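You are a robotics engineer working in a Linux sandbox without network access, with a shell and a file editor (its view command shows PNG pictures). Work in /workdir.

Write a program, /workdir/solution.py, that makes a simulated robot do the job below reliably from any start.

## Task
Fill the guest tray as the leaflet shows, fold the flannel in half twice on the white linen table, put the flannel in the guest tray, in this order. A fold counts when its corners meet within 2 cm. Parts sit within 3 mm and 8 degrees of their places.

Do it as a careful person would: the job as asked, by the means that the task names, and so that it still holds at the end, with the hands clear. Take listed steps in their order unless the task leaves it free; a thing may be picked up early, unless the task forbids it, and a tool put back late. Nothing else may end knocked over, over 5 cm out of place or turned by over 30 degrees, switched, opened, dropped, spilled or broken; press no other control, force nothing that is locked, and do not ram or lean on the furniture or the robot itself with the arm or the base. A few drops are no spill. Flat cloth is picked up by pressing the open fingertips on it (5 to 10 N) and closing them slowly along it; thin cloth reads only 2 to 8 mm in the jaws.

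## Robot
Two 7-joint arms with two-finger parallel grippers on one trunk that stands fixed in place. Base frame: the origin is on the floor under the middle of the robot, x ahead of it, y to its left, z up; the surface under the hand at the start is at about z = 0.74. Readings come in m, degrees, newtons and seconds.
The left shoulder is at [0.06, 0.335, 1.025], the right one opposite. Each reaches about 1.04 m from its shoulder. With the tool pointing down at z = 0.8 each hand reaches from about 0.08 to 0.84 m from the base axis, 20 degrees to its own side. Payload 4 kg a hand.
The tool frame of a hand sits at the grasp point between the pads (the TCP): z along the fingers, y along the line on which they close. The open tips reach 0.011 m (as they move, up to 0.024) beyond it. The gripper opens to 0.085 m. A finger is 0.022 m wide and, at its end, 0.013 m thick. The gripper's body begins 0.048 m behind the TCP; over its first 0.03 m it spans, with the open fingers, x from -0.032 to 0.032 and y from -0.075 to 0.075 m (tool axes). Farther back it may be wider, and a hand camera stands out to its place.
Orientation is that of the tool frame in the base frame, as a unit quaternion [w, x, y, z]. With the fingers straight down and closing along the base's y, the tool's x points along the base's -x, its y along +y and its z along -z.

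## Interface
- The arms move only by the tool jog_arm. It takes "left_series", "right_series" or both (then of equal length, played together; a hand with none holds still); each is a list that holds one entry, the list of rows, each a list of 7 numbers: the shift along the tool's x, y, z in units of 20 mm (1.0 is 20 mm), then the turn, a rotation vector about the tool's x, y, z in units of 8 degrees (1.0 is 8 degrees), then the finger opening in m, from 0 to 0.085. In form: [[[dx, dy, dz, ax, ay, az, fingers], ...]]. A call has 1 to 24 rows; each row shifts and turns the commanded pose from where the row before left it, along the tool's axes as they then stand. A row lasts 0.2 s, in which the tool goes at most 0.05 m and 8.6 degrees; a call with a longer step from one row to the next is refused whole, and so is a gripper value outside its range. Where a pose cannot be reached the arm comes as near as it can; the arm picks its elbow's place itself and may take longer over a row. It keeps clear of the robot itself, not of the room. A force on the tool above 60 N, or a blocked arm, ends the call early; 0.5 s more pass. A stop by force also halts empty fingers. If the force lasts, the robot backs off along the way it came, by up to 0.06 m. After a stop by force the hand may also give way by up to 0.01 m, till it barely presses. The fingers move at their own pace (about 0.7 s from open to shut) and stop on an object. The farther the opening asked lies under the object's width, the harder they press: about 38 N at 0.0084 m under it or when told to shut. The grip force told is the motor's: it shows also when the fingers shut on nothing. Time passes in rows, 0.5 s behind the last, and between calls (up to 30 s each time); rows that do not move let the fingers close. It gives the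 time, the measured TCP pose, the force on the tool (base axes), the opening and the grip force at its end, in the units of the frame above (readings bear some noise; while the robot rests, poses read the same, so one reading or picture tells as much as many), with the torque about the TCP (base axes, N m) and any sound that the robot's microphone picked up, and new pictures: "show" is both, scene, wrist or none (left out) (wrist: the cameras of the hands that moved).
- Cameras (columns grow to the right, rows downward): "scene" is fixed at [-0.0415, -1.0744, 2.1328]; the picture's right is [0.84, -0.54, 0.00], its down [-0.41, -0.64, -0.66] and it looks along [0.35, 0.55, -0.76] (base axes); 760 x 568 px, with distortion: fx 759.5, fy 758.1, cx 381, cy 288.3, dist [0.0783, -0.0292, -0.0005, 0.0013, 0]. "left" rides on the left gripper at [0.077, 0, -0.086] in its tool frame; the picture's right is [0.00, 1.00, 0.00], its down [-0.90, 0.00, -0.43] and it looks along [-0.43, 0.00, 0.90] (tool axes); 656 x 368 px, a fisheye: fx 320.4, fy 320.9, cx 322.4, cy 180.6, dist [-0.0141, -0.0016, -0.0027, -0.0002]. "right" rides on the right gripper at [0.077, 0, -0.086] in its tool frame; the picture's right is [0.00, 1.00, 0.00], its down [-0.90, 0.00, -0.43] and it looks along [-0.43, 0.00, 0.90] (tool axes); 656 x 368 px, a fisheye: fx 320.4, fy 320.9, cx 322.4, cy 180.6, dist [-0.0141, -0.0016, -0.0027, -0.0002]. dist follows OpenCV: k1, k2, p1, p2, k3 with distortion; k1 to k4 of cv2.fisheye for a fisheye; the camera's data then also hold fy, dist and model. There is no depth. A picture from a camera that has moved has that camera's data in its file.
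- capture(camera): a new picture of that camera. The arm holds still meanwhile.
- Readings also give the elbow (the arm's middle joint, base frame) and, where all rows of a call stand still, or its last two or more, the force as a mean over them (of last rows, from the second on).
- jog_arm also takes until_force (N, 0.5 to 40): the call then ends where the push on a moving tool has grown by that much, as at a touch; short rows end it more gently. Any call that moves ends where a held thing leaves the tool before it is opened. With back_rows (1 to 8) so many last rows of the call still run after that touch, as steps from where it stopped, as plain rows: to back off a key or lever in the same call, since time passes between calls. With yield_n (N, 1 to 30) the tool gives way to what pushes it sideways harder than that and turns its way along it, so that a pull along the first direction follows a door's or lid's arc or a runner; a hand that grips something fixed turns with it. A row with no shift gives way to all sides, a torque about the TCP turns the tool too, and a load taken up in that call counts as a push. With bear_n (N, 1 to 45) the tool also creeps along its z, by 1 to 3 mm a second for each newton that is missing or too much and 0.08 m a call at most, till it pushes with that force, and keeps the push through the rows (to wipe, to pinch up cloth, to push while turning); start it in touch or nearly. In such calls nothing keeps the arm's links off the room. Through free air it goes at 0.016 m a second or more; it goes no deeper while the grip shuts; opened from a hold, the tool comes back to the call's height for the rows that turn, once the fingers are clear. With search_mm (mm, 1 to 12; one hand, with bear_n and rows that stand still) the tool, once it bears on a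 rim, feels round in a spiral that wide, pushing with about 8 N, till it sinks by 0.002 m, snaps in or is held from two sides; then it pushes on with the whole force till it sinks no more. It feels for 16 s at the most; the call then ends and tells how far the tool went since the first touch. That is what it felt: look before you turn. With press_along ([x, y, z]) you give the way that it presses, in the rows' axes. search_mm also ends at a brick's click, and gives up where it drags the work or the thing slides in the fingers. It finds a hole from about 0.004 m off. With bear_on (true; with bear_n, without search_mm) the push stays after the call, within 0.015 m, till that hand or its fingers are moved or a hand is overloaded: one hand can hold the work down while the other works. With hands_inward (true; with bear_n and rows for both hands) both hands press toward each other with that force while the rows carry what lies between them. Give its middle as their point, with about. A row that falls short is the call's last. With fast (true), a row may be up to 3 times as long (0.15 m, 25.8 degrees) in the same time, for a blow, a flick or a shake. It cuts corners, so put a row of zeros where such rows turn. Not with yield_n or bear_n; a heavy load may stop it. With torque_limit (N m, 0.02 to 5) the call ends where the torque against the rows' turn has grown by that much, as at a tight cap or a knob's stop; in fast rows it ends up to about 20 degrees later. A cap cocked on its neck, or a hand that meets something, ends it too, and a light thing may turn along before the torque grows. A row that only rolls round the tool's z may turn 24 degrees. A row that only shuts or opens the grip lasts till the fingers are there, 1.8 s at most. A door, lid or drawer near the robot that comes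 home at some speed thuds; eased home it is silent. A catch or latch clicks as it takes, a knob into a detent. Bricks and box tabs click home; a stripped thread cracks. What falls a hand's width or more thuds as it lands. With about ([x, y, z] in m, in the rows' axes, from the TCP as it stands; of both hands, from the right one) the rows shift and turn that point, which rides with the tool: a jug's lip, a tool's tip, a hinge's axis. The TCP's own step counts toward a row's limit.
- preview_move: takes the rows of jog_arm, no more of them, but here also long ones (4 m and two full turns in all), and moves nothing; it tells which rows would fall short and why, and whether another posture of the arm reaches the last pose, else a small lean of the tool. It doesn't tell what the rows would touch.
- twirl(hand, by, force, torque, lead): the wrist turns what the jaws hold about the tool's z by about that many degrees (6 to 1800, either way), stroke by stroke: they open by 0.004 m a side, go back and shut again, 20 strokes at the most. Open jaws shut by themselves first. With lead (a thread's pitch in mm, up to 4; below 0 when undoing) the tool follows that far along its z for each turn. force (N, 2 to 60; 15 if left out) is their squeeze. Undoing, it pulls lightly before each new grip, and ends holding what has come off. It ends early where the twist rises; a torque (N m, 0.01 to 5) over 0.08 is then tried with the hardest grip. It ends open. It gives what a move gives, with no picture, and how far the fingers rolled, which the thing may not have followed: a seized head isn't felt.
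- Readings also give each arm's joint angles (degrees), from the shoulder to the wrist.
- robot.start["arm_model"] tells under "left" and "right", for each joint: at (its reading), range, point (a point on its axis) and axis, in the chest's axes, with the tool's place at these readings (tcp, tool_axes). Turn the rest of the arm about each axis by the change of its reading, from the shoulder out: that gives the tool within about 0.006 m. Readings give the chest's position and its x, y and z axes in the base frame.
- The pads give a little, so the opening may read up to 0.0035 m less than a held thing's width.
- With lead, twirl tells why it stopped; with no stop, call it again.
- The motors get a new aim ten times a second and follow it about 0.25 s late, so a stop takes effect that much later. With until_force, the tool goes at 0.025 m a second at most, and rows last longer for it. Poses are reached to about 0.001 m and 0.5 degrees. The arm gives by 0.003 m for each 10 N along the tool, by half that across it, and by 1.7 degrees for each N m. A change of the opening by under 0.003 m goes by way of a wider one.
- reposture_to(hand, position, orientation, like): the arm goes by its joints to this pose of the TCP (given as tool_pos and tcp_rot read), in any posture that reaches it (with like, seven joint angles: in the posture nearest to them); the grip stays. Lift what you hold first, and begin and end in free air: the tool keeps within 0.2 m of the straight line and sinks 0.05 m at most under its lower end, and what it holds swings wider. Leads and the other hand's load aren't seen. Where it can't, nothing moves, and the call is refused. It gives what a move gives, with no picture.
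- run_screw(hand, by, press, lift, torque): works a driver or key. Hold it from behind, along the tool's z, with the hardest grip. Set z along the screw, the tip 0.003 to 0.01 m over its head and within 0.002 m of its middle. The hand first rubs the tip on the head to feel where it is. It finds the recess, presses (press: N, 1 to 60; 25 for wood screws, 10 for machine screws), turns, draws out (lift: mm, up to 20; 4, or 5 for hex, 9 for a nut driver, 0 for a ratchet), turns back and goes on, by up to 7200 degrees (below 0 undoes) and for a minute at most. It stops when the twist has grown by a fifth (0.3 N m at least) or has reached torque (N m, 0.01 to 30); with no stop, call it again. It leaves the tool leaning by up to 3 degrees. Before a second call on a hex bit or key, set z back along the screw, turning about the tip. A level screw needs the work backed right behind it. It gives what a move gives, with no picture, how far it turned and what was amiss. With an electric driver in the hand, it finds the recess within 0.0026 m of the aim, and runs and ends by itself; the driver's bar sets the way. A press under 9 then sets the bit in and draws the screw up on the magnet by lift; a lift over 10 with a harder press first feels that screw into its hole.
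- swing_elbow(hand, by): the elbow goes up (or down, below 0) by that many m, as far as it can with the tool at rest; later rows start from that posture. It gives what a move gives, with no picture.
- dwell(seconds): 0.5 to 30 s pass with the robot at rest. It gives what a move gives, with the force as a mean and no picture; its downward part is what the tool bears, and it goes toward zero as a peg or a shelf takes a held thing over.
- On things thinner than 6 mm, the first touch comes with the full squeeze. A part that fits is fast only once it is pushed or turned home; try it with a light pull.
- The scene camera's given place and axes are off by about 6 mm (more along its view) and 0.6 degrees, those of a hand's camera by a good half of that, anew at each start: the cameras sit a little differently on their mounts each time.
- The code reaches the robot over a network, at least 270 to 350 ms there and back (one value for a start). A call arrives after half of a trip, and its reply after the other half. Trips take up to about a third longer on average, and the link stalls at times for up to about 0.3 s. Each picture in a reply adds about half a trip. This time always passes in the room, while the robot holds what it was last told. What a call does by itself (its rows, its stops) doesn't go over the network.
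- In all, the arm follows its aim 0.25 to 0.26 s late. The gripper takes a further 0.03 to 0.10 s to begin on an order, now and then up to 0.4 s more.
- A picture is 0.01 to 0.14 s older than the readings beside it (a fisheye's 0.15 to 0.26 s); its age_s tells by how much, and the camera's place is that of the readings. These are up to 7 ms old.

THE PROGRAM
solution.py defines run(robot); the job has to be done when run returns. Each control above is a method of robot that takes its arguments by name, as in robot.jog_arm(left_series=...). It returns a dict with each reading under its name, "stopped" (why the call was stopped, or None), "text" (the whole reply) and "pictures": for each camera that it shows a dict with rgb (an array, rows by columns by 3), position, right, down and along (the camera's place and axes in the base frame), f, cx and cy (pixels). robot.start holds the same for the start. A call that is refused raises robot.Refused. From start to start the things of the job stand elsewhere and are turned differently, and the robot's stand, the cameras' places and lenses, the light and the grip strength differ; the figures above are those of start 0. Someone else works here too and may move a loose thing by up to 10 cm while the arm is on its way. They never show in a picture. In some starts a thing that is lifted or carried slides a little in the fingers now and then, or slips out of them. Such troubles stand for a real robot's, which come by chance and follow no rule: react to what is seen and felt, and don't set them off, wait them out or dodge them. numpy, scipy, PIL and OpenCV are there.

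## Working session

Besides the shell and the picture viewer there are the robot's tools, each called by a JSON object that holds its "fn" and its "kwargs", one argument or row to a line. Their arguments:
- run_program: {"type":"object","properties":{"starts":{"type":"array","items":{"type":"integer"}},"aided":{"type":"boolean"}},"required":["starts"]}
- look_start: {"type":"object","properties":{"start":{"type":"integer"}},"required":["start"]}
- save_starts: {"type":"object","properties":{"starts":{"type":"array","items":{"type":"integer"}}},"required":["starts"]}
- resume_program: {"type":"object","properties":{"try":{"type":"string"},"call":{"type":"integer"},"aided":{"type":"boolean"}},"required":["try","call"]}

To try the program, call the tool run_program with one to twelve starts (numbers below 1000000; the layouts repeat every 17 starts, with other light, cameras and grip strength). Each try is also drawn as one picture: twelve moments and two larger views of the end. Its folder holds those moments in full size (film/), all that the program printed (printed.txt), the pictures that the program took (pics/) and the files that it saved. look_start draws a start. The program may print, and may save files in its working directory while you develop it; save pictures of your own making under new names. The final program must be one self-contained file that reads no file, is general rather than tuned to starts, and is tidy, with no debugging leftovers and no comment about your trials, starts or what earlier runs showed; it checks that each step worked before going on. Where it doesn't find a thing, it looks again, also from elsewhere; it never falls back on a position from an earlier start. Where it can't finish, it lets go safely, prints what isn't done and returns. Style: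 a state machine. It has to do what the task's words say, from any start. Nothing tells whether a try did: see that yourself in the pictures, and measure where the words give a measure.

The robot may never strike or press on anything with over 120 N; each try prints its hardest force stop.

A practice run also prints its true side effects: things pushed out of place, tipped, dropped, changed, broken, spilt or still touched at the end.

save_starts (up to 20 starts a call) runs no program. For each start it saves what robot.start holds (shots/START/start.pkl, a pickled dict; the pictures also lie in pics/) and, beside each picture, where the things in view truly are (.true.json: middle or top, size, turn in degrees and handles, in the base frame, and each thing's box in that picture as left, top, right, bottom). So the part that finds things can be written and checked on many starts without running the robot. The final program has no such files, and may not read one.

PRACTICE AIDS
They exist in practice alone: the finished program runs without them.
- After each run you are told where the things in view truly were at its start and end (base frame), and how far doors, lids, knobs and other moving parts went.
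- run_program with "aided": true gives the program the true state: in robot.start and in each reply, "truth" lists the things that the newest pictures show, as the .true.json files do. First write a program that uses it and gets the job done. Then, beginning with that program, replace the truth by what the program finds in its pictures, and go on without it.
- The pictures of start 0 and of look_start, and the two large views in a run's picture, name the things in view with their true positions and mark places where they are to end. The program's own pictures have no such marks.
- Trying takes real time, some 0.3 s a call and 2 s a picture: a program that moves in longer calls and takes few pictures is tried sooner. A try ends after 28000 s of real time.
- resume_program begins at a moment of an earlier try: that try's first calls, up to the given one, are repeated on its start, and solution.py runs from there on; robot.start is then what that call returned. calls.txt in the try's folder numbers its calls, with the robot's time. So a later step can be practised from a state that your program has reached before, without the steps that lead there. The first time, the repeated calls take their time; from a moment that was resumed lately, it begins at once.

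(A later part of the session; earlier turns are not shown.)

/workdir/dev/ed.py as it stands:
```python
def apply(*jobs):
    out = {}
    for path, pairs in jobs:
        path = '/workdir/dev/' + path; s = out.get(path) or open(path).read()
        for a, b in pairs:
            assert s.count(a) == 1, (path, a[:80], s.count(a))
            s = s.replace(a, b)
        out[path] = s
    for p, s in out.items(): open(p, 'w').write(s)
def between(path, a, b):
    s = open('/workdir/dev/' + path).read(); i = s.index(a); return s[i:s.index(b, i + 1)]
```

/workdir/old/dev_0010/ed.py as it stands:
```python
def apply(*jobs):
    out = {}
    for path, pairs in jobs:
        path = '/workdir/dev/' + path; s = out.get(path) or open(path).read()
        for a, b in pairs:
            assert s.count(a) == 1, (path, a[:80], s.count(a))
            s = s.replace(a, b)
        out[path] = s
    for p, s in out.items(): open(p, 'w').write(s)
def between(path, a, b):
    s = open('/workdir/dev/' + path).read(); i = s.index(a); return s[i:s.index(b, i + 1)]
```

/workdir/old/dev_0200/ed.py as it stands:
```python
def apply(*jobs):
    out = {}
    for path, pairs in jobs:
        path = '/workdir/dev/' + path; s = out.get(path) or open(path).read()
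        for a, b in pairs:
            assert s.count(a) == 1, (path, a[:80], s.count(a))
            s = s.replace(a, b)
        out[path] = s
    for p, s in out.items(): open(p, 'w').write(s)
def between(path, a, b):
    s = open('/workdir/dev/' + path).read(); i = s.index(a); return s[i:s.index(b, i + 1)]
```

```bash
cd /workdir && cat tmp/e.py | head -200
```

```text
import sys; sys.path.insert(0,'dev')
from ed import *
apply(('dev/p1_geometry.py',[
("[np.vstack([loop(0.043, 0.028, 0.009, z) for z in (0.002, 0.025)])]","[np.vstack([loop(0.043, 0.028, 0.009, z) for z in (0.0, 0.025)])]"),
("""                [Grip(0.009, (x, 0), (0, 180), 0.036, abs(x) * 40) for x in (0, -0.012, 0.012)]
                + [Grip(0.009, (0, 0), (90, -90), 0.056, 0.2), Grip(0.014, (0, 0), (0, 180), 0.036, 2.0)],
""","""                [Grip(low, (x, 0), facings, width, price + extra) for low, extra in ((0.009, 0.0), (0.0135, 1.5))
                 for x, facings, width, price in ((0, (0, 180), 0.036, 0.0), (-0.012, (0, 180), 0.036, 0.5),
                                                  (0.012, (0, 180), 0.036, 0.5), (0, (90, -90), 0.056, 0.2))],
""")]),
('dev/p2_plan.py',[
('"price hand width pick place goal"','"price hand width opening pick place goal"'),
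('''def plan_carry(hands, part, source, goals, clutter):
    """The cheapest way to bring a standing part from `source` to one of the poses `goals`."""
    carries = []
    for hand, grip, tilt in product(hands, part.grips, TILTS):
''','''def plan_carry(hands, part, source, goals, clutter, sunk=False):
    """The cheapest way to bring a standing part from `source`, where it may be `sunk` into its seat, to one of `goals`."""
    carries, grips = [], [grip for grip in part.grips if grip.low > sunk * part.depth]
    for hand, grip, tilt in product(hands, grips, TILTS):
        opening = grip.width + (PLACE_PLAY if sunk else PICK_PLAY)
'''),
("picks, grip.width + PICK_PLAY, clutter)","picks, opening, clutter)"),
("""                carries.append(Carry(grip.price + tilt / 50 + turn / 400 + pick_prices[i] + place_prices[j],
                                     hand, grip.width, picks[i], places[j], Pose(goal.p, places[j].R @ holds[i].R.T)))""",
"""                carries.append(Carry(grip.price + tilt / 50 + turn / 400 + pick_prices[i] + place_prices[j], hand,
                                     grip.width, opening, picks[i], places[j], Pose(goal.p, places[j].R @ holds[i].R.T)))"""),
("Carry(pick_price + price, hand, width, pick, place, goal)","Carry(pick_price + price, hand, width, width + PICK_PLAY, pick, place, goal)")]),
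('dev/p6_scene.py',[
("""        self.flannel = None
""","""        self.flannel = None
        self.filled = False
"""),
("""        def fits(seat):
            miss = part.pose(part.middle) - seat(part.middle)
            return (np.linalg.norm(miss[:2]) < (0.0025 if part.drop else 0.005) and abs(miss[2]) < 0.004
                    and (part.pose.angle_to(seat) if part.oblong else part.pose.lean) < 7)

""","""        def fits(seat):
            miss = part.pose(part.middle) - seat(part.middle)
            return (np.linalg.norm(miss[:2]) < play and abs(miss[2]) < 0.004
                    and (part.pose.angle_to(seat) if part.oblong else part.pose.lean) < 7)

        play = 0.005 if not part.drop else 0.0035 if self.filled else 0.0025
""")]),
('dev/p7_motion.py',[
('''    def grip(self, hand,''','''    def settle(self, hand, goal):
        """Trims the hand's place till it is right over or at `goal`."""
        for _ in range(4):
            if np.linalg.norm((self.tool(hand).p - goal.p)[:2]) > 0.0005:
                self.move({hand: [goal]}, still=2)

    def grip(self, hand,''')]),
('dev/p8_job.py',[
("""        for camera in self.arms.cameras.values():
            match = fit([view for view in views if view.camera is camera], TRAY_EDGES, scene.tray,
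                        TURNING + RISING / 20, (20, 14, 8, 5, 3, 2, 2), calibrate=True)
            if match.share < 0.75 or scene.edge is None:
                raise Setback("the pictures of the tray do not agree")
""","""        match = fit(views, TRAY_EDGES, scene.tray, TURNING, (20, 14, 8, 5, 3, 2, 2), calibrate=True)
        if match.share < 0.8 or scene.edge is None:
            raise Setback("the pictures of the tray do not agree")
"""),
("part = carry = hold = source = None","part = wanted = carry = hold = source = None"),
("""        direct = None if aside or source.lean > 5 else plan_carry(hands, part, source, scene.seats(part), clutter)
        if direct and direct.price < 3:
""","""        sunk = np.linalg.norm(source.p - scene.seats(part)[0].p) < 0.012
        direct = None if aside or source.lean > 5 else plan_carry(hands, part, source, scene.seats(part), clutter, sunk)
        if direct and (direct.price < 3 or sunk):
"""),
("first = plan_carry(hands, part, source, goals, clutter)","first = plan_carry(hands, part, source, goals, clutter, sunk)"),
("""        part = self.scene.next_part()
        if part is None:""","""        part = self.wanted = self.wanted if self.wanted in self.scene.waiting() else self.scene.next_part()
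        if part is None:"""),
("carry.width + PICK_PLAY)]})","carry.opening)]})"),
("""        arms.move({hand: [aloft(tool, part, self.source)]})
        return State.PLACE""","""        self.wanted = None if part is self.wanted else self.wanted
        arms.move({hand: [aloft(tool, part, self.source)]})
        return State.PLACE"""),
("""        tool = self.tool_for(pose)
        if not self.lower(tool.raised(0.01)):
            self.arms.touch(self.carry.hand, tool.raised(drop or -0.003), step=0.003)
""","""        arms, hand, tool = self.arms, self.carry.hand, self.tool_for(pose)
        if not (self.lower(tool.raised(0.01)) or arms.touch(hand, tool.raised(drop or -0.003), step=0.003)) and drop:
            arms.settle(hand, tool.raised(drop))
"""),
("""        tool = arms.tool(hand)
        arms.move({hand: [tool.raised(0.002), (tool.raised(0.002), self.carry.width + PLACE_PLAY)]}, still=2)
""","""        tool = arms.tool(hand).raised(0.002 * (arms.wrench(hand)[0, 2] > 1.5))
        arms.move({hand: [tool, (tool, self.carry.width + PLACE_PLAY)]}, still=2)
""")]),
('dev/p9_flannel.py',[
("""        return State.FINISH if self.stowed else State.ASSESS""","""        scene.filled = True
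        return State.FINISH if self.stowed else State.ASSESS"""),
("        inward = azimuth(ahead)\n        self.carry_hem([(near + share","        inward = azimuth(ahead) + side * TWIST\n        self.carry_hem([(near + share"),
("SHEAR = 0.008","SHEAR, TWIST = 0.008, 3.4")]))
```

```bash
cd /workdir && wc -l dev/p[1-9]_*.py && cat dev/build.sh && cat dev/ed.py 2>/dev/null || find . -name ed.py
```

```text
   234 dev/p1_geometry.py
   313 dev/p2_plan.py
   138 dev/p3_view.py
   207 dev/p4_fit.py
   108 dev/p5_cloth.py
   169 dev/p6_scene.py
   133 dev/p7_motion.py
   267 dev/p8_job.py
   386 dev/p9_flannel.py
  1955 total
cd /workdir && cat dev/p[1-9]_*.py > dev/sol.py && cat dev/sol.py $1 > solution.py && python3 dev/lint.py solution.py
def apply(*jobs):
    out = {}
    for path, pairs in jobs:
        path = '/workdir/dev/' + path; s = out.get(path) or open(path).read()
        for a, b in pairs:
            assert s.count(a) == 1, (path, a[:80], s.count(a))
            s = s.replace(a, b)
        out[path] = s
    for p, s in out.items(): open(p, 'w').write(s)
def between(path, a, b):
    s = open('/workdir/dev/' + path).read(); i = s.index(a); return s[i:s.index(b, i + 1)]
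```

```bash
cd /workdir && sed -i "s#'dev/p#'p#g" tmp/e.py && python3 tmp/e.py && sh dev/build.sh && cat dev/p9_flannel.py
```

```text
# The first fold's arc (share of the way, height), and how much shorter its way is than the flannel is long.
ONTO_HEM = ((0.08, 0.036), (0.25, 0.07), (0.5, 0.085), (0.75, 0.072), (0.9, 0.044))
HEM_LOSS = 0.058
# Ways for one hand with the flannel: the fingertips' distance from where the way is counted, their height
# and the opening.  They count from the strip's end that stays, and from the middle of the tray's compartment.
ONTO_END = ((-0.205, 0.032, 0), (-0.188, 0.061, 0), (-0.16, 0.08, 0), (-0.133, 0.086, 0),
            (-0.104, 0.082, 0), (-0.074, 0.064, 0), (-0.058, 0.041, 0), (-0.052, 0.022, 0))
OFF_END = ((-0.048, 0.022, 0.02), (-0.04, 0.022, 0.04), (-0.032, 0.022, 0.06), (-0.022, 0.022, 0.085),
           (0.05, 0.026, 0.085), (0.05, 0.07, 0.085))
OVER_WALL = ((-0.19, 0.026, 0), (-0.17, 0.042, 0), (-0.14, 0.054, 0), (-0.08, 0.054, 0))
INTO_TRAY = ((-0.04, 0.046, 0), (0.0, 0.039, 0), (0.046, 0.034, 0),
             (0.046, 0.034, 0.035), (0.056, 0.034, 0.05), (0.072, 0.05, 0.06), (0.072, 0.11, 0.06))
RUN_UP = 0.162                # the crease lies this far from the compartment's middle when it is taken up
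HANGING = 0.36                # from this height of the fingertips the flannel hangs free
CAUGHT = 0.0012               # shut fingers that stand wider than this have flannel between them
# In the second fold the inner layer comes out longer than the outer one.  To share that out between both
# ends of the strip, the first fold lays its hem this far away from the tray.
SHEAR, TWIST = 0.008, 3.4


class Folding(Looking):
    """The steps that spread the flannel, fold it and put it into the tray."""

    quad, folds, spreads, refolds, holders, hanging, stowed = None, 0, 0, 0, (), False, False

    def look_across(self, target):
        """A view from each side of the target, as far as the hands get there."""
        goals = {}
        for hand, side in SIDE.items():
            options = {(turn, slant): gaze(target - 0.03 * heading((turn - 90) * side), (turn - 90) * side, 0.4, slant)
                       for turn in (0, 15, 30, 45) for slant in (20, 30, 40, 50)}
            best = options[min(options, key=lambda key: strain(hand, options[key]) + sum(key) / 40)]
            goals[hand] = best if np.isfinite(strain(hand, best)) else PARK[hand]
        return self.look_from(goals)

    def see_flannel(self):
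        """Looks at the flannel, again if it lay off the middle of the pictures, and all over if it is gone."""
        scene, height = self.scene, LAYER * (2 if self.folds else 1)
        for _ in range(4):
            if scene.flannel is not None:
                target = on_table(scene.flannel.mean(0))
                views = self.look_down(target, 0.28) if self.folds == 2 else self.look_across(target)
                if scene.find_flannel(views, height + TRAY_FLOOR * scene.over_tray(target)):
                    if np.linalg.norm(scene.flannel.mean(0) - target[:2]) < (0.025 if self.folds == 2 else 0.05):
                        return
                    continue
            if not any(scene.find_flannel(self.overlook(outlooks), height) for outlooks in OVERVIEW):
                break
        raise Setback("the flannel is not in sight")

    def assess(self):
        """Picks the step that the flannel's shape and place call for."""
        self.see_flannel()
        self.quad = Quad(self.scene.flannel)
        if self.quad.shows(0):
            self.folds = 0
            return State.FOLD_ONCE
        inside = self.folds == 2 and self.scene.in_compartment(self.scene.flannel)
        if not self.quad.shows(self.folds, 0.004 * inside + 0.002 * min(self.refolds, 3)):
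            return State.UNFOLD if self.folds else State.SPREAD
        if self.folds == 1:
            return State.FOLD_AGAIN
        if inside:
            self.stowed = True
            return State.INSPECT
        return State.STOW if self.lined_up() else State.SLIDE

    # Taking and carrying a hem -----------------------------------------------

    def press_on(self, hand, first):
        """Lowers the fingertips onto the flannel, as in the pose `first`, and tells by how much they stand over that."""
        self.arms.touch(hand, first.raised(TABLE - 0.02 - first((0, 0, tip_reach(0.0)))[2]), 2.5)
        return self.arms.tool(hand).p[2] - first.p[2]

    def rub(self, hand, way, force, **options):
        """Goes along a way with the fingertips pressed on the flannel."""
        height, tool = self.press_on(hand, way[0][0]), self.arms.tool(hand)
        self.arms.move({hand: [(tool, way[0][1])] + [(pose.raised(height), opening) for pose, opening in way]},
                       bear_n=force, press_along=(-tool.R[2]).tolist(), **options)

    def approach(self, ways):
        """Brings the hands over the starts of their ways."""
        for idle in SIDE.keys() - ways.keys():
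            self.park(idle)
        opening = max(way[0][1] for way in ways.values())
        self.arms.travel({hand: way[0][0].raised(0.07) for hand, way in ways.items()}, opening=opening)
        self.arms.move({hand: [way[0][0].raised(0.04)] for hand, way in ways.items()})

    def pinch(self, ways, force):
        """Presses each hand's open fingertips on the flannel and closes them slowly along its way."""
        self.approach(ways)
        self.holders = tuple(ways)
        for hand, way in ways.items():
            self.rub(hand, way, force, still=3)
            if self.arms.gap(hand) < CAUGHT:
                raise Setback("the fingers did not catch the flannel")

    def plan_hem(self, corners, pinch):
        """The price, the hands' ways and the azimuth into the flannel for taking a hem by its corners."""
        across, clutter = unit(corners["left"] - corners["right"]), self.scene.clutter()
        ahead = -leftward(across)
        spots = {hand: hem_spot(self.scene.flannel, corner, -SIDE[hand] * across, ahead, pinch.bite) for hand, corner in corners.items()}
        width, price, ways = np.linalg.norm(spots["left"] - spots["right"]), 0.0, {}
        for hand, spot in spots.items():
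            stance = hem_stance(hand, spot + (pinch.bite - pinch.opening / 2) * ahead, 0.0, azimuth(ahead), width, clutter, [0])
            ways[hand] = pinching(pinch, spot, azimuth(ahead), -90 * SIDE[hand], stance.tilt)
            price += stance.price
        return price, ways, azimuth(ahead)

    def fingertips(self, hand):
        return self.arms.tool(hand)((0, 0, tip_reach(0.0)))

    def held_hem(self):
        """The middle and the width of what is held."""
        first, last = (self.fingertips(self.holders[index])[:2] for index in (0, -1))
        return (first + last) / 2, np.linalg.norm(first - last)

    def carry_hem(self, way, width, inward=0.0, **options):
        """Moves the held hem along waypoints: its middle, its height and perhaps the opening."""
        clutter, across = self.scene.clutter(), heading(inward + 90)[:2] * width / 2
        self.arms.move({hand: [(hem_stance(hand, middle + SIDE[hand] * across, height, inward, width or np.inf, clutter).tool,
                                *(opening or [0.0])) for middle, height, *opening in way]
                        for hand in self.holders}, **options)

    def drop_hem(self, middle, width, inward=0.0):
        """Lets the hem spring out flat: the leading fingers open, then the trailing ones follow them, rising."""
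        way = [(0.4 * opening, 0.016, opening) for opening in (0.01, 0.02, 0.04, 0.06)] + [(0.06, 0.03, 0.06), (0.06, 0.07, 0.06)]
        self.carry_hem([(middle + on * heading(inward)[:2], *rest) for on, *rest in way], width, inward, step=0.01)

    def free_hands(self):
        """Opens the hands and lifts them; if the flannel hangs from them, it is first brought back onto the table."""
        arms = self.arms
        self.holders = tuple(hand for hand in self.holders if arms.gap(hand) > CAUGHT and not arms.opening[hand])
        for hand in set(SIDE) - set(self.holders):
            self.withdraw(hand)
        if self.hanging and self.holders:
            try:
                self.draw_over_edge()
            except Setback:
                shift = on_table((self.scene.edge + 0.3, 0), 0.1) - self.fingertips(self.holders[0])
                arms.follow({hand: [arms.tool(hand).shifted(shift * [1, 0, 1])] for hand in self.holders})
        for hand in self.holders:
            self.withdraw(hand)
        self.holders, self.hanging = (), False

    # Spreading ---------------------------------------------------------------

    def work_site(self):
        """The y at which to spread the flannel: beside the tray, where the hands get to most easily."""
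        scene, clutter, width = self.scene, self.scene.clutter(), FLANNEL - 2 * HEM_INSET
        tray = scene.tray(TRAY_BODY)
        beside = tray[tray[:, 0] < scene.edge + 0.38, 1]

        def price(y):
            start = np.array([scene.edge + 0.25, y - np.sign(y) * FLANNEL / 2])
            return (sum(hem_stance(hand, (scene.edge + x, y + side * width / 2), 0.015, 0, width, clutter).price
                        for hand, side in SIDE.items() for x in (0.05, 0.2, 0.34))
                    + 2 * self.plan_fold(start, start + [0, np.sign(y) * FLANNEL])[0])

        return min((limit + side * (FLANNEL / 2 + gap) for limit, side in ((beside.max(), 1), (beside.min(), -1))
                    for gap in (0.05, 0.07, 0.09, 0.11)), key=price)

    def lift_hem(self, inward):
        middle, width = self.held_hem()
        self.folds, self.refolds = 0, self.refolds + bool(self.folds)
        self.carry_hem([(middle, 0.03), (middle - [0.02, 0], 0.1)], width, inward, step=0.02)
        self.hanging = True

    def draw_over_edge(self):
        """Hangs the flannel in front of the table, stretches its hem if both hands hold it, and draws it over the edge."""
        arms, edge = self.arms, self.scene.edge
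        middle, width = self.held_hem()
        high, low = np.array([edge + 0.03, middle[1]]), np.array([edge - 0.035, self.work_site()])
        self.scene.flannel = np.array([low + [0.2, 0]])
        rising = max(0.22, self.fingertips(self.holders[0])[2] - TABLE)
        self.carry_hem([((middle + high) / 2, rising), (high, HANGING), (low + [0.03, 0], HANGING), (low, 0.3)], width, step=0.03)
        if width:
            wide = FLANNEL - 2 * HEM_INSET + 0.006
            arms.follow({hand: [arms.tool(hand).shifted((0, side * (wide - width) / 2, 0))] for hand, side in SIDE.items()},
                        step=0.003, until_force=2)
            if min(map(arms.gap, SIDE)) < CAUGHT:
                raise Setback("the hem has left the fingers")
            width = self.held_hem()[1] - 0.006
        end = low + [0.335 if width else 0.39, 0]
        self.carry_hem([(low, 0.065), (low + [0.055, 0], 0.034), (low + [0.2, 0], 0.024), (end, 0.016)], width, step=0.025)
        self.hanging = False
        self.drop_hem(end, width)

    def spread(self):
        """Lays the flannel out flat, by the side that looks most like a hem."""
        doubled = self.spreads and cv2.contourArea(self.scene.flannel.astype(np.float32)) < 0.75 * FLANNEL ** 2
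        pinch = PLEAT if doubled else HEM
        plans = [(doubt, *self.plan_hem(corners, pinch)) for doubt, corners in likely_hems(self.scene.flannel)]
        _, price, ways, inward = min(plans, key=lambda plan: plan[0] + plan[1] / 10)
        if not np.isfinite(price):
            return State.UNFOLD
        self.pinch(ways, pinch.force)
        self.lift_hem(inward)
        self.draw_over_edge()
        self.spreads += 1
        return State.ASSESS

    def unfold(self):
        """Takes the top layer near its far corner with one hand, so that the flannel falls open, and lays it out."""
        far = sorted(self.quad.corners[2:], key=lambda corner: -abs(corner[1] - self.scene.tray.p[1]))
        pinch = PLEATS[self.setbacks[State.UNFOLD] % len(PLEATS)]
        spot = within(self.scene.flannel, far[0] + 0.04 * unit(far[1] - far[0]), 0.015 + pinch.opening / 2 + FINGER)
        stances = {hand: hem_stance(hand, spot, 0.0, 0, np.inf, self.scene.clutter(), [0]) for hand in SIDE}
        hand = min(SIDE, key=lambda hand: stances[hand].price + stances[hand].tilt / 10)
        edge = spot - [pinch.bite - pinch.opening / 2, 0]
        self.pinch({hand: pinching(pinch, edge, 0, -90 * SIDE[hand], stances[hand].tilt)}, pinch.force)
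        self.lift_hem(0)
        self.draw_over_edge()
        self.spreads = 1
        return State.ASSESS

    # Folding -----------------------------------------------------------------

    def fold_once(self):
        """Lays the near hem onto the far one."""
        near_left, near_right, far_right, far_left = self.quad.corners
        price, ways, _ = self.plan_hem({"left": near_left, "right": near_right}, HEM)
        if not np.isfinite(price) or abs(self.quad.centre[1] - self.work_site()) > 0.06 or abs(self.quad.yaw) > 15:
            return State.SPREAD
        self.pinch(ways, HEM.force)
        (near, width), ahead = self.held_hem(), leftward(far_right - far_left)
        side = np.sign(self.quad.centre[1] - self.scene.tray.p[1])
        way = (far_left + far_right - near_left - near_right) / 2 - HEM_LOSS * ahead + side * SHEAR * leftward(ahead)
        inward = azimuth(ahead) + side * TWIST
        self.carry_hem([(near + share * way, height) for share, height in ONTO_HEM], width, inward, step=0.02)
        self.carry_hem([(near + way, 0.016)], width, inward, step=0.01)
        self.folds = 1
        self.drop_hem(near + way, width, inward)
        return State.ASSESS

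    def strip_ends(self):
        """The middles of the outline's side next to the tray and of the opposite one."""
        corners = self.quad.corners
        return sorted((corners[[0, 3]].mean(0), corners[[1, 2]].mean(0)), key=lambda end: abs(end[1] - self.scene.tray.p[1]))

    def plan_fold(self, start, end):
        """The price, hand and ways for laying the strip's end at `start` onto that at `end`."""
        clutter, towards, options = self.scene.clutter(), azimuth(end - start), []
        for hand, tilt in product(SIDE, (0, 15)):
            ways = [pinching(END, start, towards, away(towards), tilt)]
            ways += [drawing(way, end, towards, away(towards), tilt) for way in (ONTO_END, OFF_END)]
            options.append((tilt / 15 + way_price(hand, ways[0], clutter) + way_price(hand, ways[2], clutter), hand, ways))
        return min(options, key=first_of)

    def fold_again(self):
        """Lays the strip's end that is next to the tray onto its other end."""
        start, end = self.strip_ends()
        _, hand, (pinch, over, off) = self.plan_fold(start, end)
        self.pinch({hand: pinch}, END.force)
        self.arms.move({hand: over}, step=0.02)
        self.scene.flannel, self.folds = np.array([end + (start - end) / 4]), 2
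        self.arms.move({hand: off}, step=0.01)
        return State.ASSESS

    # Putting it into the tray ------------------------------------------------

    def across_tray(self):
        """The azimuth that leads from the flannel's side square into the tray."""
        return self.scene.tray.yaw - 90 * np.sign(self.scene.tray.inverse()(on_table(self.quad.centre))[1])

    def lined_up(self):
        """Whether the folded flannel lies so that a straight tow takes it into the compartment."""
        crease, ends = self.strip_ends()
        way = self.scene.tray(COMPARTMENT)[:2] - crease
        return (abs(np.linalg.norm(way) - RUN_UP) < 0.012 and abs(wrap(azimuth(way) - azimuth(crease - ends))) < 7
                and abs(wrap(azimuth(way) - self.across_tray())) < 20)

    def plan_stow(self, crease, towards):
        """The price, hand and ways for taking the flannel by its crease, which faces `towards`, and towing it in."""
        middle, clutter, options = self.scene.tray(COMPARTMENT)[:2], self.scene.clutter(), []
        entry = azimuth(middle - crease)
        for hand, tilt in product(SIDE, (0, 10)):
            pinch = pinching(BACK, crease, towards + 180, away(towards + 180), tilt)
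            over = [(pose.raised(FLANNEL / 4 * heading(tilt)[1]), 0.0) for pose, _ in drawing(OVER_WALL, middle, entry, away(entry), tilt, 0)]
            price = (tilt / 10 + SIDE[hand] * heading(entry)[1] / 4 + way_price(hand, pinch, clutter)
                     + max(strain(hand, pose) for pose, _ in over))
            for lean in (0, -10, -20, -30):
                into = drawing(INTO_TRAY, middle, entry, away(entry), tilt, lean)
                options.append((price - lean / 20 + way_price(hand, into, clutter), hand, (pinch, over, into)))
        return min(options, key=first_of)

    def berth(self):
        """Where the folded flannel's middle is to be slid, and the azimuth that its crease is to face."""
        scene, (crease, ends) = self.scene, self.strip_ends()
        middle, length = scene.tray(COMPARTMENT)[:2], np.linalg.norm(crease - ends)
        if scene.in_compartment([self.quad.centre]):
            return middle, azimuth(crease - ends) + wrap(scene.tray.yaw - azimuth(crease - ends), 90)

        def place(turn):
            return middle - (RUN_UP + length / 2) * heading(self.across_tray() + turn)[:2], self.across_tray() + turn

        def price(turn):
            centre, towards = place(turn)
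            return (abs(turn) / 5 + max(0.0, scene.edge + 0.115 - centre[0]) / 0.005
                    + self.plan_stow(centre + length / 2 * heading(towards)[:2], towards)[0])

        return place(min(range(-15, 16, 5), key=price))

    def slide(self):
        """Presses on the folded flannel and slides it in front of the compartment or, once in there, to its middle."""
        self.see_tray()
        (crease, ends), clutter, goal = self.strip_ends(), self.scene.clutter(), self.berth()
        ways = {(hand, tilt): [(leaning(xy, 0.0, towards, 0, away(goal[1]), tilt), 0.06)
                               for xy, towards in ((self.quad.centre, azimuth(crease - ends)), goal)]
                for hand, tilt in product(SIDE, (0, 10, 20))}
        hand, tilt = min(ways, key=lambda key: key[1] / 10 + way_price(key[0], ways[key], clutter))
        self.approach({hand: ways[hand, tilt]})
        self.rub(hand, ways[hand, tilt], 4, step=0.01, still=2)
        self.scene.flannel = np.array([goal[0]])
        self.arms.move({hand: [self.arms.tool(hand).raised(0.06)]})
        return State.ASSESS

    def stow(self):
        """Takes the folded flannel by its crease and tows it over the tray's wall into the compartment."""
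        arms, (crease, ends) = self.arms, self.strip_ends()
        _, hand, (pinch, over, into) = self.plan_stow(crease, azimuth(crease - ends))
        self.pinch({hand: pinch}, BACK.force)
        if not arms.follow({hand: over}, step=0.012, until_force=2):
            arms.move({hand: [arms.tool(hand).raised(0.025), over[-1][0].raised(0.025)]}, step=0.012)
        self.scene.flannel = np.array([self.scene.tray(COMPARTMENT)[:2]])
        arms.move({hand: into}, step=0.012)
        return State.ASSESS


# The states from which a stage of the job is taken up anew after a setback, and how often states may come round.
RESUMES = {State.SURVEY: State.SURVEY, State.SEARCH: State.SEARCH, State.INSPECT: State.SEARCH, State.ASSESS: State.ASSESS}
LIMITS = {State.SURVEY: 3, State.SEARCH: 14, State.CHOOSE: 40, State.ASSESS: 32, State.LET_GO: 24}


class Job(Filling, Folding):
    """The state machine: each state is a method that gives the next state or raises a Setback."""

    resume = State.SURVEY

    def __init__(self, robot):
        super().__init__(robot)
        self.visits, self.setbacks = Counter(), Counter()

    def run(self, state=State.SURVEY):
        while state is not State.DONE:
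            self.visits[state] += 1
            self.resume = RESUMES.get(state, self.resume)
            if self.visits[state] > LIMITS.get(state, np.inf):
                state = State.FINISH
            try:
                state = getattr(self, state.name.lower())()
            except Setback as setback:
                print(f"{state.name}: {setback}")
                self.setbacks[state] += 1
                state = {State.PLACE: State.PUT_BACK, State.FINISH: State.DONE}.get(state, State.LET_GO)

    def inspect(self):
        """Looks whether the parts that were put into the tray are still in their places."""
        scene = self.scene
        views = self.look_round(scene.tray((0.09, 0.0, 0.03)))
        scene.check_tray(views)
        for part in scene.parts.values():
            if scene.seated(part) and not scene.covered(part) and not scene.check_part(views, part):
                part.pose = None
        if scene.waiting():
            return State.CHOOSE if all(part.pose for part in scene.waiting()) else State.SEARCH
        scene.filled = True
        return State.FINISH if self.stowed else State.ASSESS

    def let_go(self):
        self.free_hands()
        return self.resume

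    def finish(self):
        """Tells what is not done and takes the hands clear."""
        undone = [f"the {part.name} is not in its place" for part in self.scene.waiting()]
        undone += ["the flannel is not folded twice"] * (self.folds < 2) + ["the flannel is not in the tray"] * (not self.stowed)
        print("Not done: " + "; ".join(undone) if undone else "The job is done.")
        for hand in SIDE:
            self.park(hand)
        return State.DONE


def run(robot):
    Job(robot).run()
```

```bash
cd /workdir && cat dev/p5_cloth.py dev/p8_job.py
```

```text
# ---------------------------------------------------------------------------
# Seeing the flannel
# ---------------------------------------------------------------------------

FLANNEL, LAYER = 0.267, 0.0033
# The outline after each number of folds: its near, right, far and left side, their play, and how ragged it may be.
OUTLINES = [((0.263, 0.263, 0.263, 0.263), 0.011, 0.012),
            ((0.265, 0.131, 0.265, 0.131), (0.013, 0.01, 0.013, 0.01), 0.014),
            ((0.137, 0.136, 0.142, 0.136), 0.012, 0.011)]
HEM_INSET = 0.018             # the fingers take a hem this far from its corners


def flannel_outline(views, region, others, height):
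    """The flannel's outline on the plane at `height`, anticlockwise; None if it isn't seen.

    `others` are clouds that are not part of it and may hide it.
    """
    sheet = Sheet(*region, 0.0015)
    least, hits = np.full(sheet.xy.shape[:2], np.inf), False
    for view in views:
        pixels = view.project(sheet.points(height))
        seen = view.sees(pixels, view.clear & (view.coloured("yellow") | ~view.silhouette(others, 2)))
        tones = view.sample(view.tones, pixels)
        least = np.where(seen, np.minimum(least, tones[..., 2] / (tones[..., 0] + 0.1)), least)
        hits = hits | seen & view.sees(pixels, view.coloured("yellow"))
    least[np.isinf(least)] = 0
    if np.sum(hits) * sheet.cell ** 2 < 0.004:
        return None
    mask = (least > 0.55 * np.median(least[hits])).astype(np.uint8)
    _, labels = cv2.connectedComponents(cv2.morphologyEx(mask, cv2.MORPH_OPEN, np.ones((3, 3), np.uint8)))
    patch = labels == np.argmax(np.bincount(labels[hits], labels[hits] > 0))
    cells = max(cv2.findContours(patch.astype(np.uint8), cv2.RETR_EXTERNAL, cv2.CHAIN_APPROX_NONE)[0], key=len)[:, 0]
    line = sheet.xy[cells[:, 1], cells[:, 0]]
    return line if cv2.contourArea(line.astype(np.float32), oriented=True) > 0 else line[::-1]


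def leftward(vector):
    """The unit vector a quarter turn to the left of a vector in the plane."""
    return unit(vector[..., ::-1] * [-1, 1])


def likely_hems(outline):
    """The stretches that look most like a hem facing the robot: how doubtful each is, and its corners."""
    back, ahead = (unit(np.roll(outline, shift, axis=0) - outline) for shift in (18, -18))
    angles = np.degrees(np.arccos(np.sum(back * ahead, axis=1)))
    hull = cv2.convexHull(outline.astype(np.float32), returnPoints=False)[:, 0]
    corners = [i for i in hull if angles[i] <= min(angles[j] for j in hull
                                                   if np.linalg.norm(outline[i] - outline[j]) < 0.03)]

    def doubt(right, left):
        chord = outline[right] - outline[left]
        stretch = np.roll(outline, -left, axis=0)[:(right - left) % len(outline) + 1]
        bulge = np.abs((stretch - outline[left]) @ leftward(chord)).max()
        return ((max(angles[right], 90) + max(angles[left], 90)) / 40 + bulge / 0.02
                + abs(np.linalg.norm(chord) - FLANNEL) / 0.04 + (azimuth(leftward(chord)) / 50) ** 2)

    hems = [(doubt(right, left), {"right": outline[right], "left": outline[left]}) for right, left in permutations(corners, 2)]
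    return sorted(hems, key=first_of)[:3]


def hem_spot(outline, corner, along, inward, bite):
    """The point of a hem next to its corner at which a fingertip just inside of it is well on the flannel."""
    local = (outline - corner) @ np.array([along, inward]).T
    for inset in np.arange(HEM_INSET, 0.05, 0.002):
        offsets = local[np.abs(local[:, 0] - inset) < 0.004, 1]
        spot = corner + inset * along + np.median(offsets[offsets < offsets.min() + 0.008]) * inward
        pad = spot - PAD_HALF * along + (bite + 0.006) * inward
        if cv2.pointPolygonTest(outline.astype(np.float32), tuple(pad), True) > 0.004:
            break
    return spot


def within(outline, point, margin):
    """The place nearest to `point` that lies `margin` inside the outline, or as deep in it as any."""
    places = Sheet(outline.min(0), outline.max(0), 0.005).xy.reshape(-1, 2)
    depths = np.array([cv2.pointPolygonTest(outline.astype(np.float32), tuple(place), True) for place in places])
    places = places[depths >= min(margin, depths.max())]
    return places[np.argmin(np.linalg.norm(places - point, axis=1))]


class Quad:
    """The four straight sides that fit an outline: near, right, far and left, as the robot sees them."""

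    def __init__(self, outline):
        corners = cv2.boxPoints(cv2.minAreaRect(outline.astype(np.float32))).astype(float)
        corners = corners[np.argsort([azimuth(corner - corners.mean(0)) for corner in corners])]
        corners = np.roll(corners, -np.argmin((corners + np.roll(corners, -1, axis=0))[:, 0]), axis=0)
        for _ in range(3):
            normals = leftward(np.roll(corners, -1, axis=0) - corners)
            side_of = np.argmin(np.abs(np.einsum("nsk,sk->ns", outline[:, None] - corners, normals)), axis=1)
            lines = [cv2.fitLine(np.vstack([outline[side_of == s], corners[s], corners[(s + 1) % 4]]).astype(np.float32)
                                 * 1000, cv2.DIST_HUBER, 0, 0.01, 0.01)[:, 0] for s in range(4)]
            lines = [np.cross([x / 1000, y / 1000, 1], [dx, dy, 0]) for dx, dy, x, y in lines]
            meetings = np.cross(np.roll(lines, 1, axis=0), lines)
            corners = meetings[:, :2] / meetings[:, 2:]
        self.corners = corners          # near left, near right, far right, far left
        self.centre = corners.mean(0)
        self.sides = np.linalg.norm(np.roll(corners, -1, axis=0) - corners, axis=1)
        self.yaw = azimuth(corners[2] + corners[3] - corners[0] - corners[1])
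        self.raggedness = max(abs(cv2.pointPolygonTest(corners.astype(np.float32), tuple(point), True))
                              for point in outline)

    def shows(self, folds, leeway=0.0):
        """Whether this is the outline of the flannel lying flat with so many neat folds."""
        sides, play, raggedness = OUTLINES[folds]
        return bool(np.all(np.abs(self.sides - sides) - leeway < play) and self.raggedness - leeway < raggedness)


# ---------------------------------------------------------------------------
# The job
# ---------------------------------------------------------------------------

State = Enum("State", "SURVEY SEARCH CHOOSE PICK PLACE INSPECT ASSESS SPREAD UNFOLD FOLD_ONCE FOLD_AGAIN SLIDE STOW "
                      "PUT_BACK LET_GO FINISH DONE")

# Where both hands look first (place, facing, slant), and where the right one looks for parts.
OVERVIEW = [{"right": ((0.62, -0.16), 90, 0), "left": ((0.62, 0.26), -90, 0)},
            {"right": ((0.62, -0.42), 90, -5), "left": ((0.56, 0.15), 0, 0)}]
LOOKOUTS = [((0.62, -0.16), 90, 0), ((0.62, -0.42), 90, -5), ((0.78, -0.35), 0, 15),
            ((0.5, -0.52), -80, 0), ((0.52, -0.42), 0, -15), ((0.58, -0.12), 10, -5)]
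RIM_ROUNDING = 0.0035         # a part that rests on the rim of its seat has sunk by less than this
SQUEEZE = 0.009               # the fingers are told to close this much more than a part is wide
SLIP = 0.035                  # a part may have slid down in the fingers by this much


class Looking:
    """Finds things and keeps the scene up to date."""

    def __init__(self, robot):
        self.arms, self.scene = Arms(robot), Scene()

    def look_from(self, goals):
        self.arms.travel(goals, opening=WIDE, look=True)
        return [self.arms.view(hand) for hand in goals]

    def overlook(self, outlooks):
        return self.look_from({hand: gaze(on_table(xy), facing, 0.44, slant)
                               for hand, (xy, facing, slant) in outlooks.items()})

    def park(self, hand):
        if np.linalg.norm(self.arms.tool(hand).p - PARK[hand].p) > 0.02:
            self.arms.travel({hand: PARK[hand]})

    def withdraw(self, hand):
        """Opens a hand that is down among the things and takes it straight up."""
        arms = self.arms
        if arms.tool(hand).p[2] < CRUISE:
            arms.follow({hand: [arms.tool(hand).raised(0.004)]})
            arms.grip(hand, arms.gap(hand) + 0.02)
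            arms.follow({hand: [arms.tool(hand).raised(0.12)]})

    def look_down(self, target, distance):
        """A view from as straight over the target as either hand gets."""
        def price(option):
            hand, turn, slant = option
            return strain(hand, pose(*option)) + abs(turn) / 200 + slant / 10 - SIDE[hand] * target[1]

        def pose(hand, turn, slant):
            return gaze(target, azimuth(target - shoulder(hand)) + turn, distance, slant)

        best = min(product(SIDE, range(-60, 61, 30), (0, 10, 20, 30)), key=price)
        self.park(OTHER[best[0]])
        return self.look_from({best[0]: pose(*best)})

    def see_tray(self):
        """Makes sure of the tray's place."""
        scene = self.scene
        views = self.look_down(scene.tray.p, 0.36)
        try:
            scene.check_tray(views)
        except Setback:
            scene.find_tray(views + self.overlook(OVERVIEW[0]))
            scene.check_tray(self.look_down(scene.tray.p, 0.36))

    def look_round(self, target, hand=None):
        """Close views of the target from three sides, as far as the hand gets there."""
        hand = hand or ("left" if target[1] > 0.1 else "right")
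        radial, views = azimuth(target - shoulder(hand)), []
        self.park(OTHER[hand])
        for turn, slant in ((-70, -20), (0, 20), (70, -20)):
            options = {gaze(target, radial + (turn + t) * SIDE[hand], 0.28, s): abs(t) / 100 + abs(s - slant) / 30
                       for t in range(-40, 41, 20) for s in range(-20, 41, 10)}
            best = min(options, key=lambda tool: strain(hand, tool) + cramp(hand, tool) + options[tool])
            if np.isfinite(strain(hand, best)):
                views += self.look_from({hand: best})
        return views

    def look_over(self, hand):
        """Views all over the hand's side of the table."""
        self.park(OTHER[hand])
        return [view for (x, y), facing, slant in LOOKOUTS
                for view in self.overlook({hand: ((x, -SIDE[hand] * y), -SIDE[hand] * facing, slant)})]

    def survey(self):
        """Finds the table's edge, the tray and the flannel, and calibrates the cameras on the tray."""
        scene = self.scene = Scene()
        self.arms.cameras = {hand: Camera() for hand in SIDE}
        views = [view for outlooks in OVERVIEW for view in self.overlook(outlooks)]
        scene.find_tray(views)
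        for hand in SIDE:
            views += self.look_round(scene.tray((0.02, 0.0, 0.02)), hand)
        views += self.overlook({"right": LOOKOUTS[4]})
        scene.edge = find_table_edge(views)
        match = fit(views, TRAY_EDGES, scene.tray, TURNING, (20, 14, 8, 5, 3, 2, 2), calibrate=True)
        if match.share < 0.8 or scene.edge is None:
            raise Setback("the pictures of the tray do not agree")
        scene.move_tray(match.pose)
        scene.find_flannel(views[:4])
        return State.SEARCH

    def search(self):
        """Finds all the parts that are not in their places."""
        scene = self.scene
        self.see_tray()
        views, waiting = self.look_over("right"), scene.waiting()
        for part in waiting:
            if not (part.pose and scene.check_part(views, part)):
                scene.find_standing(views, part)
        for part in waiting:
            if not (part.pose or self.track_down(views, part) or self.track_down(self.look_over("left"), part)):
                raise Setback(f"the {part.name} is not in sight")
        return State.CHOOSE if len(waiting) == len(scene.parts) else State.INSPECT

    def track_down(self, views, part):
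        """Takes a close look wherever the part seems to be in the views and at its seat; tells whether it was found."""
        guesses = self.scene.sightings(views, part, self.scene.region())[:3] + self.scene.seats(part)[:1]
        return any(self.examine(part, guess(part.middle)) for guess in guesses)

    def examine(self, part, place):
        """Looks for the part close to a place, in any pose, and tells whether it is there."""
        poses = self.scene.sightings(self.look_round(place), part, place[:2] + [[-0.07], [0.07]])
        part.pose = poses[0] if poses else None
        return bool(poses)


class Filling(Looking):
    """The steps that bring the parts to their seats."""

    part = wanted = carry = hold = source = None

    def plan(self, part, aside=False):
        """The next carry for a part: to its seat, or to a stop if it has fallen, is hard to get there or is to go aside."""
        scene, source, clutter = self.scene, part.pose, self.scene.clutter(part)
        hands = SIDE if scene.over_tray(source.p) or source.p[1] > scene.tray.p[1] else ["right"]
        if source.lean > 35:
            return (plan_turn(hands, part, source.lean if source.lean < 110 else 90, scene.stops(part), clutter)
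                    or plan_turn(hands, part, 0, scene.stops(part), clutter))
        sunk = np.linalg.norm(source.p - scene.seats(part)[0].p) < 0.012
        direct = None if aside or source.lean > 5 else plan_carry(hands, part, source, scene.seats(part), clutter, sunk)
        if direct and (direct.price < 3 or sunk):
            return direct
        for stop in scene.stops(part):
            goals = [Pose(stop, rot("z", scene.tray.yaw + yaw)) for yaw in ((90, -90) if part.oblong else (0,))]
            first = plan_carry(hands, part, source, goals, clutter, sunk)
            second = first and direct and plan_carry(SIDE, part, first.goal, scene.seats(part), clutter)
            if first and not direct or second and max(first.price, second.price) + 1 < direct.price:
                return first
        return direct

    def choose(self):
        """Plans a carry for the next part or, if the hand can't get at it, for one that is in the way."""
        part = self.wanted = self.wanted if self.wanted in self.scene.waiting() else self.scene.next_part()
        if part is None:
            return State.INSPECT
        for self.part in [part] + self.scene.neighbours(part):
            self.carry = self.plan(self.part, aside=self.part is not part)
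            if self.carry:
                return State.PICK
        raise Setback(f"there is no way to take the {part.name}")

    def pick(self):
        """Looks at the part once more, takes it and lifts it."""
        arms, part, carry = self.arms, self.part, self.carry
        hand, planned = carry.hand, part.pose
        self.park(OTHER[hand])
        if not self.scene.check_part(self.look_from({hand: aloft(carry.pick, part, planned)}), part):
            part.pose = None
            raise Setback(f"the {part.name} is not where it was")
        if np.linalg.norm(part.pose.p - planned.p) > 0.006 or part.pose.angle_to(planned) > 5:
            return State.CHOOSE
        self.hold, self.source = carry.pick.inverse() * planned, part.pose
        tool, part.pose = self.tool_for(self.source), None
        arms.move({hand: [(aloft(tool, part, self.source), carry.opening)]})
        if arms.touch(hand, tool):
            raise Setback(f"the fingers met something on the way to the {part.name}")
        arms.move({hand: [tool]})
        arms.grip(hand, max(0.0, carry.width - SQUEEZE))
        if not self.holding():
            raise Setback(f"the fingers did not close on the {part.name}")
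        self.wanted = None if part is self.wanted else self.wanted
        arms.move({hand: [aloft(tool, part, self.source)]})
        return State.PLACE

    def tool_for(self, pose):
        """The tool's pose that gives the held part this pose."""
        return pose * self.hold.inverse()

    def holding(self):
        return max(0.001, self.carry.width - 0.007) < self.arms.gap(self.carry.hand) < self.carry.width + 0.004

    def place(self):
        """Carries the part to its goal, puts it there and looks whether it stays."""
        arms, scene, part, carry = self.arms, self.scene, self.part, self.carry
        hand, goal = carry.hand, scene.tray.inverse() * carry.goal
        final = np.linalg.norm(goal.p - part.seat) < 0.01
        arms.travel({hand: aloft(carry.place, part, carry.goal)}, look=True)
        if not self.holding():
            raise Setback(f"the {part.name} has left the fingers")
        view = arms.view(hand)
        scene.check_tray([view], [(view.tool * self.hold)(cloud) for cloud in part.bodies])
        goal = scene.tray * goal
        if final and not part.drop:
            trusted = self.insert(goal)
        else:
            trusted = True
            self.set_down(goal, part.drop * final)
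        self.release(goal)
        view = arms.view(hand)
        part.pose = goal
        scene.check_tray([view])
        if trusted and scene.check_part([view], part) and (scene.seated(part) or not final):
            return State.CHOOSE
        return State.CHOOSE if self.examine(part, goal(part.middle)) else State.SEARCH

    def lower(self, tool):
        """Lowers the held part towards the tool pose and tells whether it met something just short of that."""
        if self.arms.touch(self.carry.hand, tool.raised(SLIP)):
            raise Setback(f"something is in the way of the {self.part.name}")
        return self.arms.touch(self.carry.hand, tool, step=0.005)

    def set_down(self, pose, drop=0.0):
        """Lowers the held part till it stands at `pose`, or hangs `drop` over it."""
        arms, hand, tool = self.arms, self.carry.hand, self.tool_for(pose)
        if not (self.lower(tool.raised(0.01)) or arms.touch(hand, tool.raised(drop or -0.003), step=0.003)) and drop:
            arms.settle(hand, tool.raised(drop))

    def insert(self, seat):
        """Sets the held part into its seat and tells whether it was felt to sink in.

        Where it lands on the rim, the torque tells which way to shift.
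        """
        arms, hand, depth, tool = self.arms, self.carry.hand, self.part.depth, self.tool_for(seat)
        rim, shift = tool.p[2] + depth, np.zeros(3)
        if self.lower(tool.raised(depth + 0.008)):
            rim = arms.tool(hand).p[2]
        for _ in range(3):
            tool = tool.raised(rim + 0.007 - tool.p[2])
            arms.move({hand: [tool, tool.shifted(shift)]}, still=1)
            tool, idle = tool.shifted(shift), arms.wrench(hand)
            arms.bear(hand, 7, depth + 0.007)
            now = arms.tool(hand)
            if now.p[2] < rim - RIM_ROUNDING:
                return True
            force, torque = arms.wrench(hand) - idle
            torque -= np.cross((now * self.hold).p - now.p, force)
            rim, shift = max(rim, now.p[2]), 0.0015 * unit(np.cross(torque, UP))
        return False

    def release(self, pose):
        """Lets go of the part, which stands at `pose`, and looks down at it."""
        arms, hand = self.arms, self.carry.hand
        tool = arms.tool(hand).raised(0.002 * (arms.wrench(hand)[0, 2] > 1.5))
        arms.move({hand: [tool, (tool, self.carry.width + PLACE_PLAY)]}, still=2)
        arms.move({hand: [tool.raised(0.04), aloft(tool, self.part, pose)]}, step=0.02)
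        arms.grip(hand, WIDE, look=True)

    def put_back(self):
        """Returns the part, if it is still held, to where it was taken from."""
        if self.holding():
            self.arms.travel({self.carry.hand: aloft(self.tool_for(self.source), self.part, self.source)})
            self.set_down(self.source)
            self.release(self.source)
        return State.LET_GO
```

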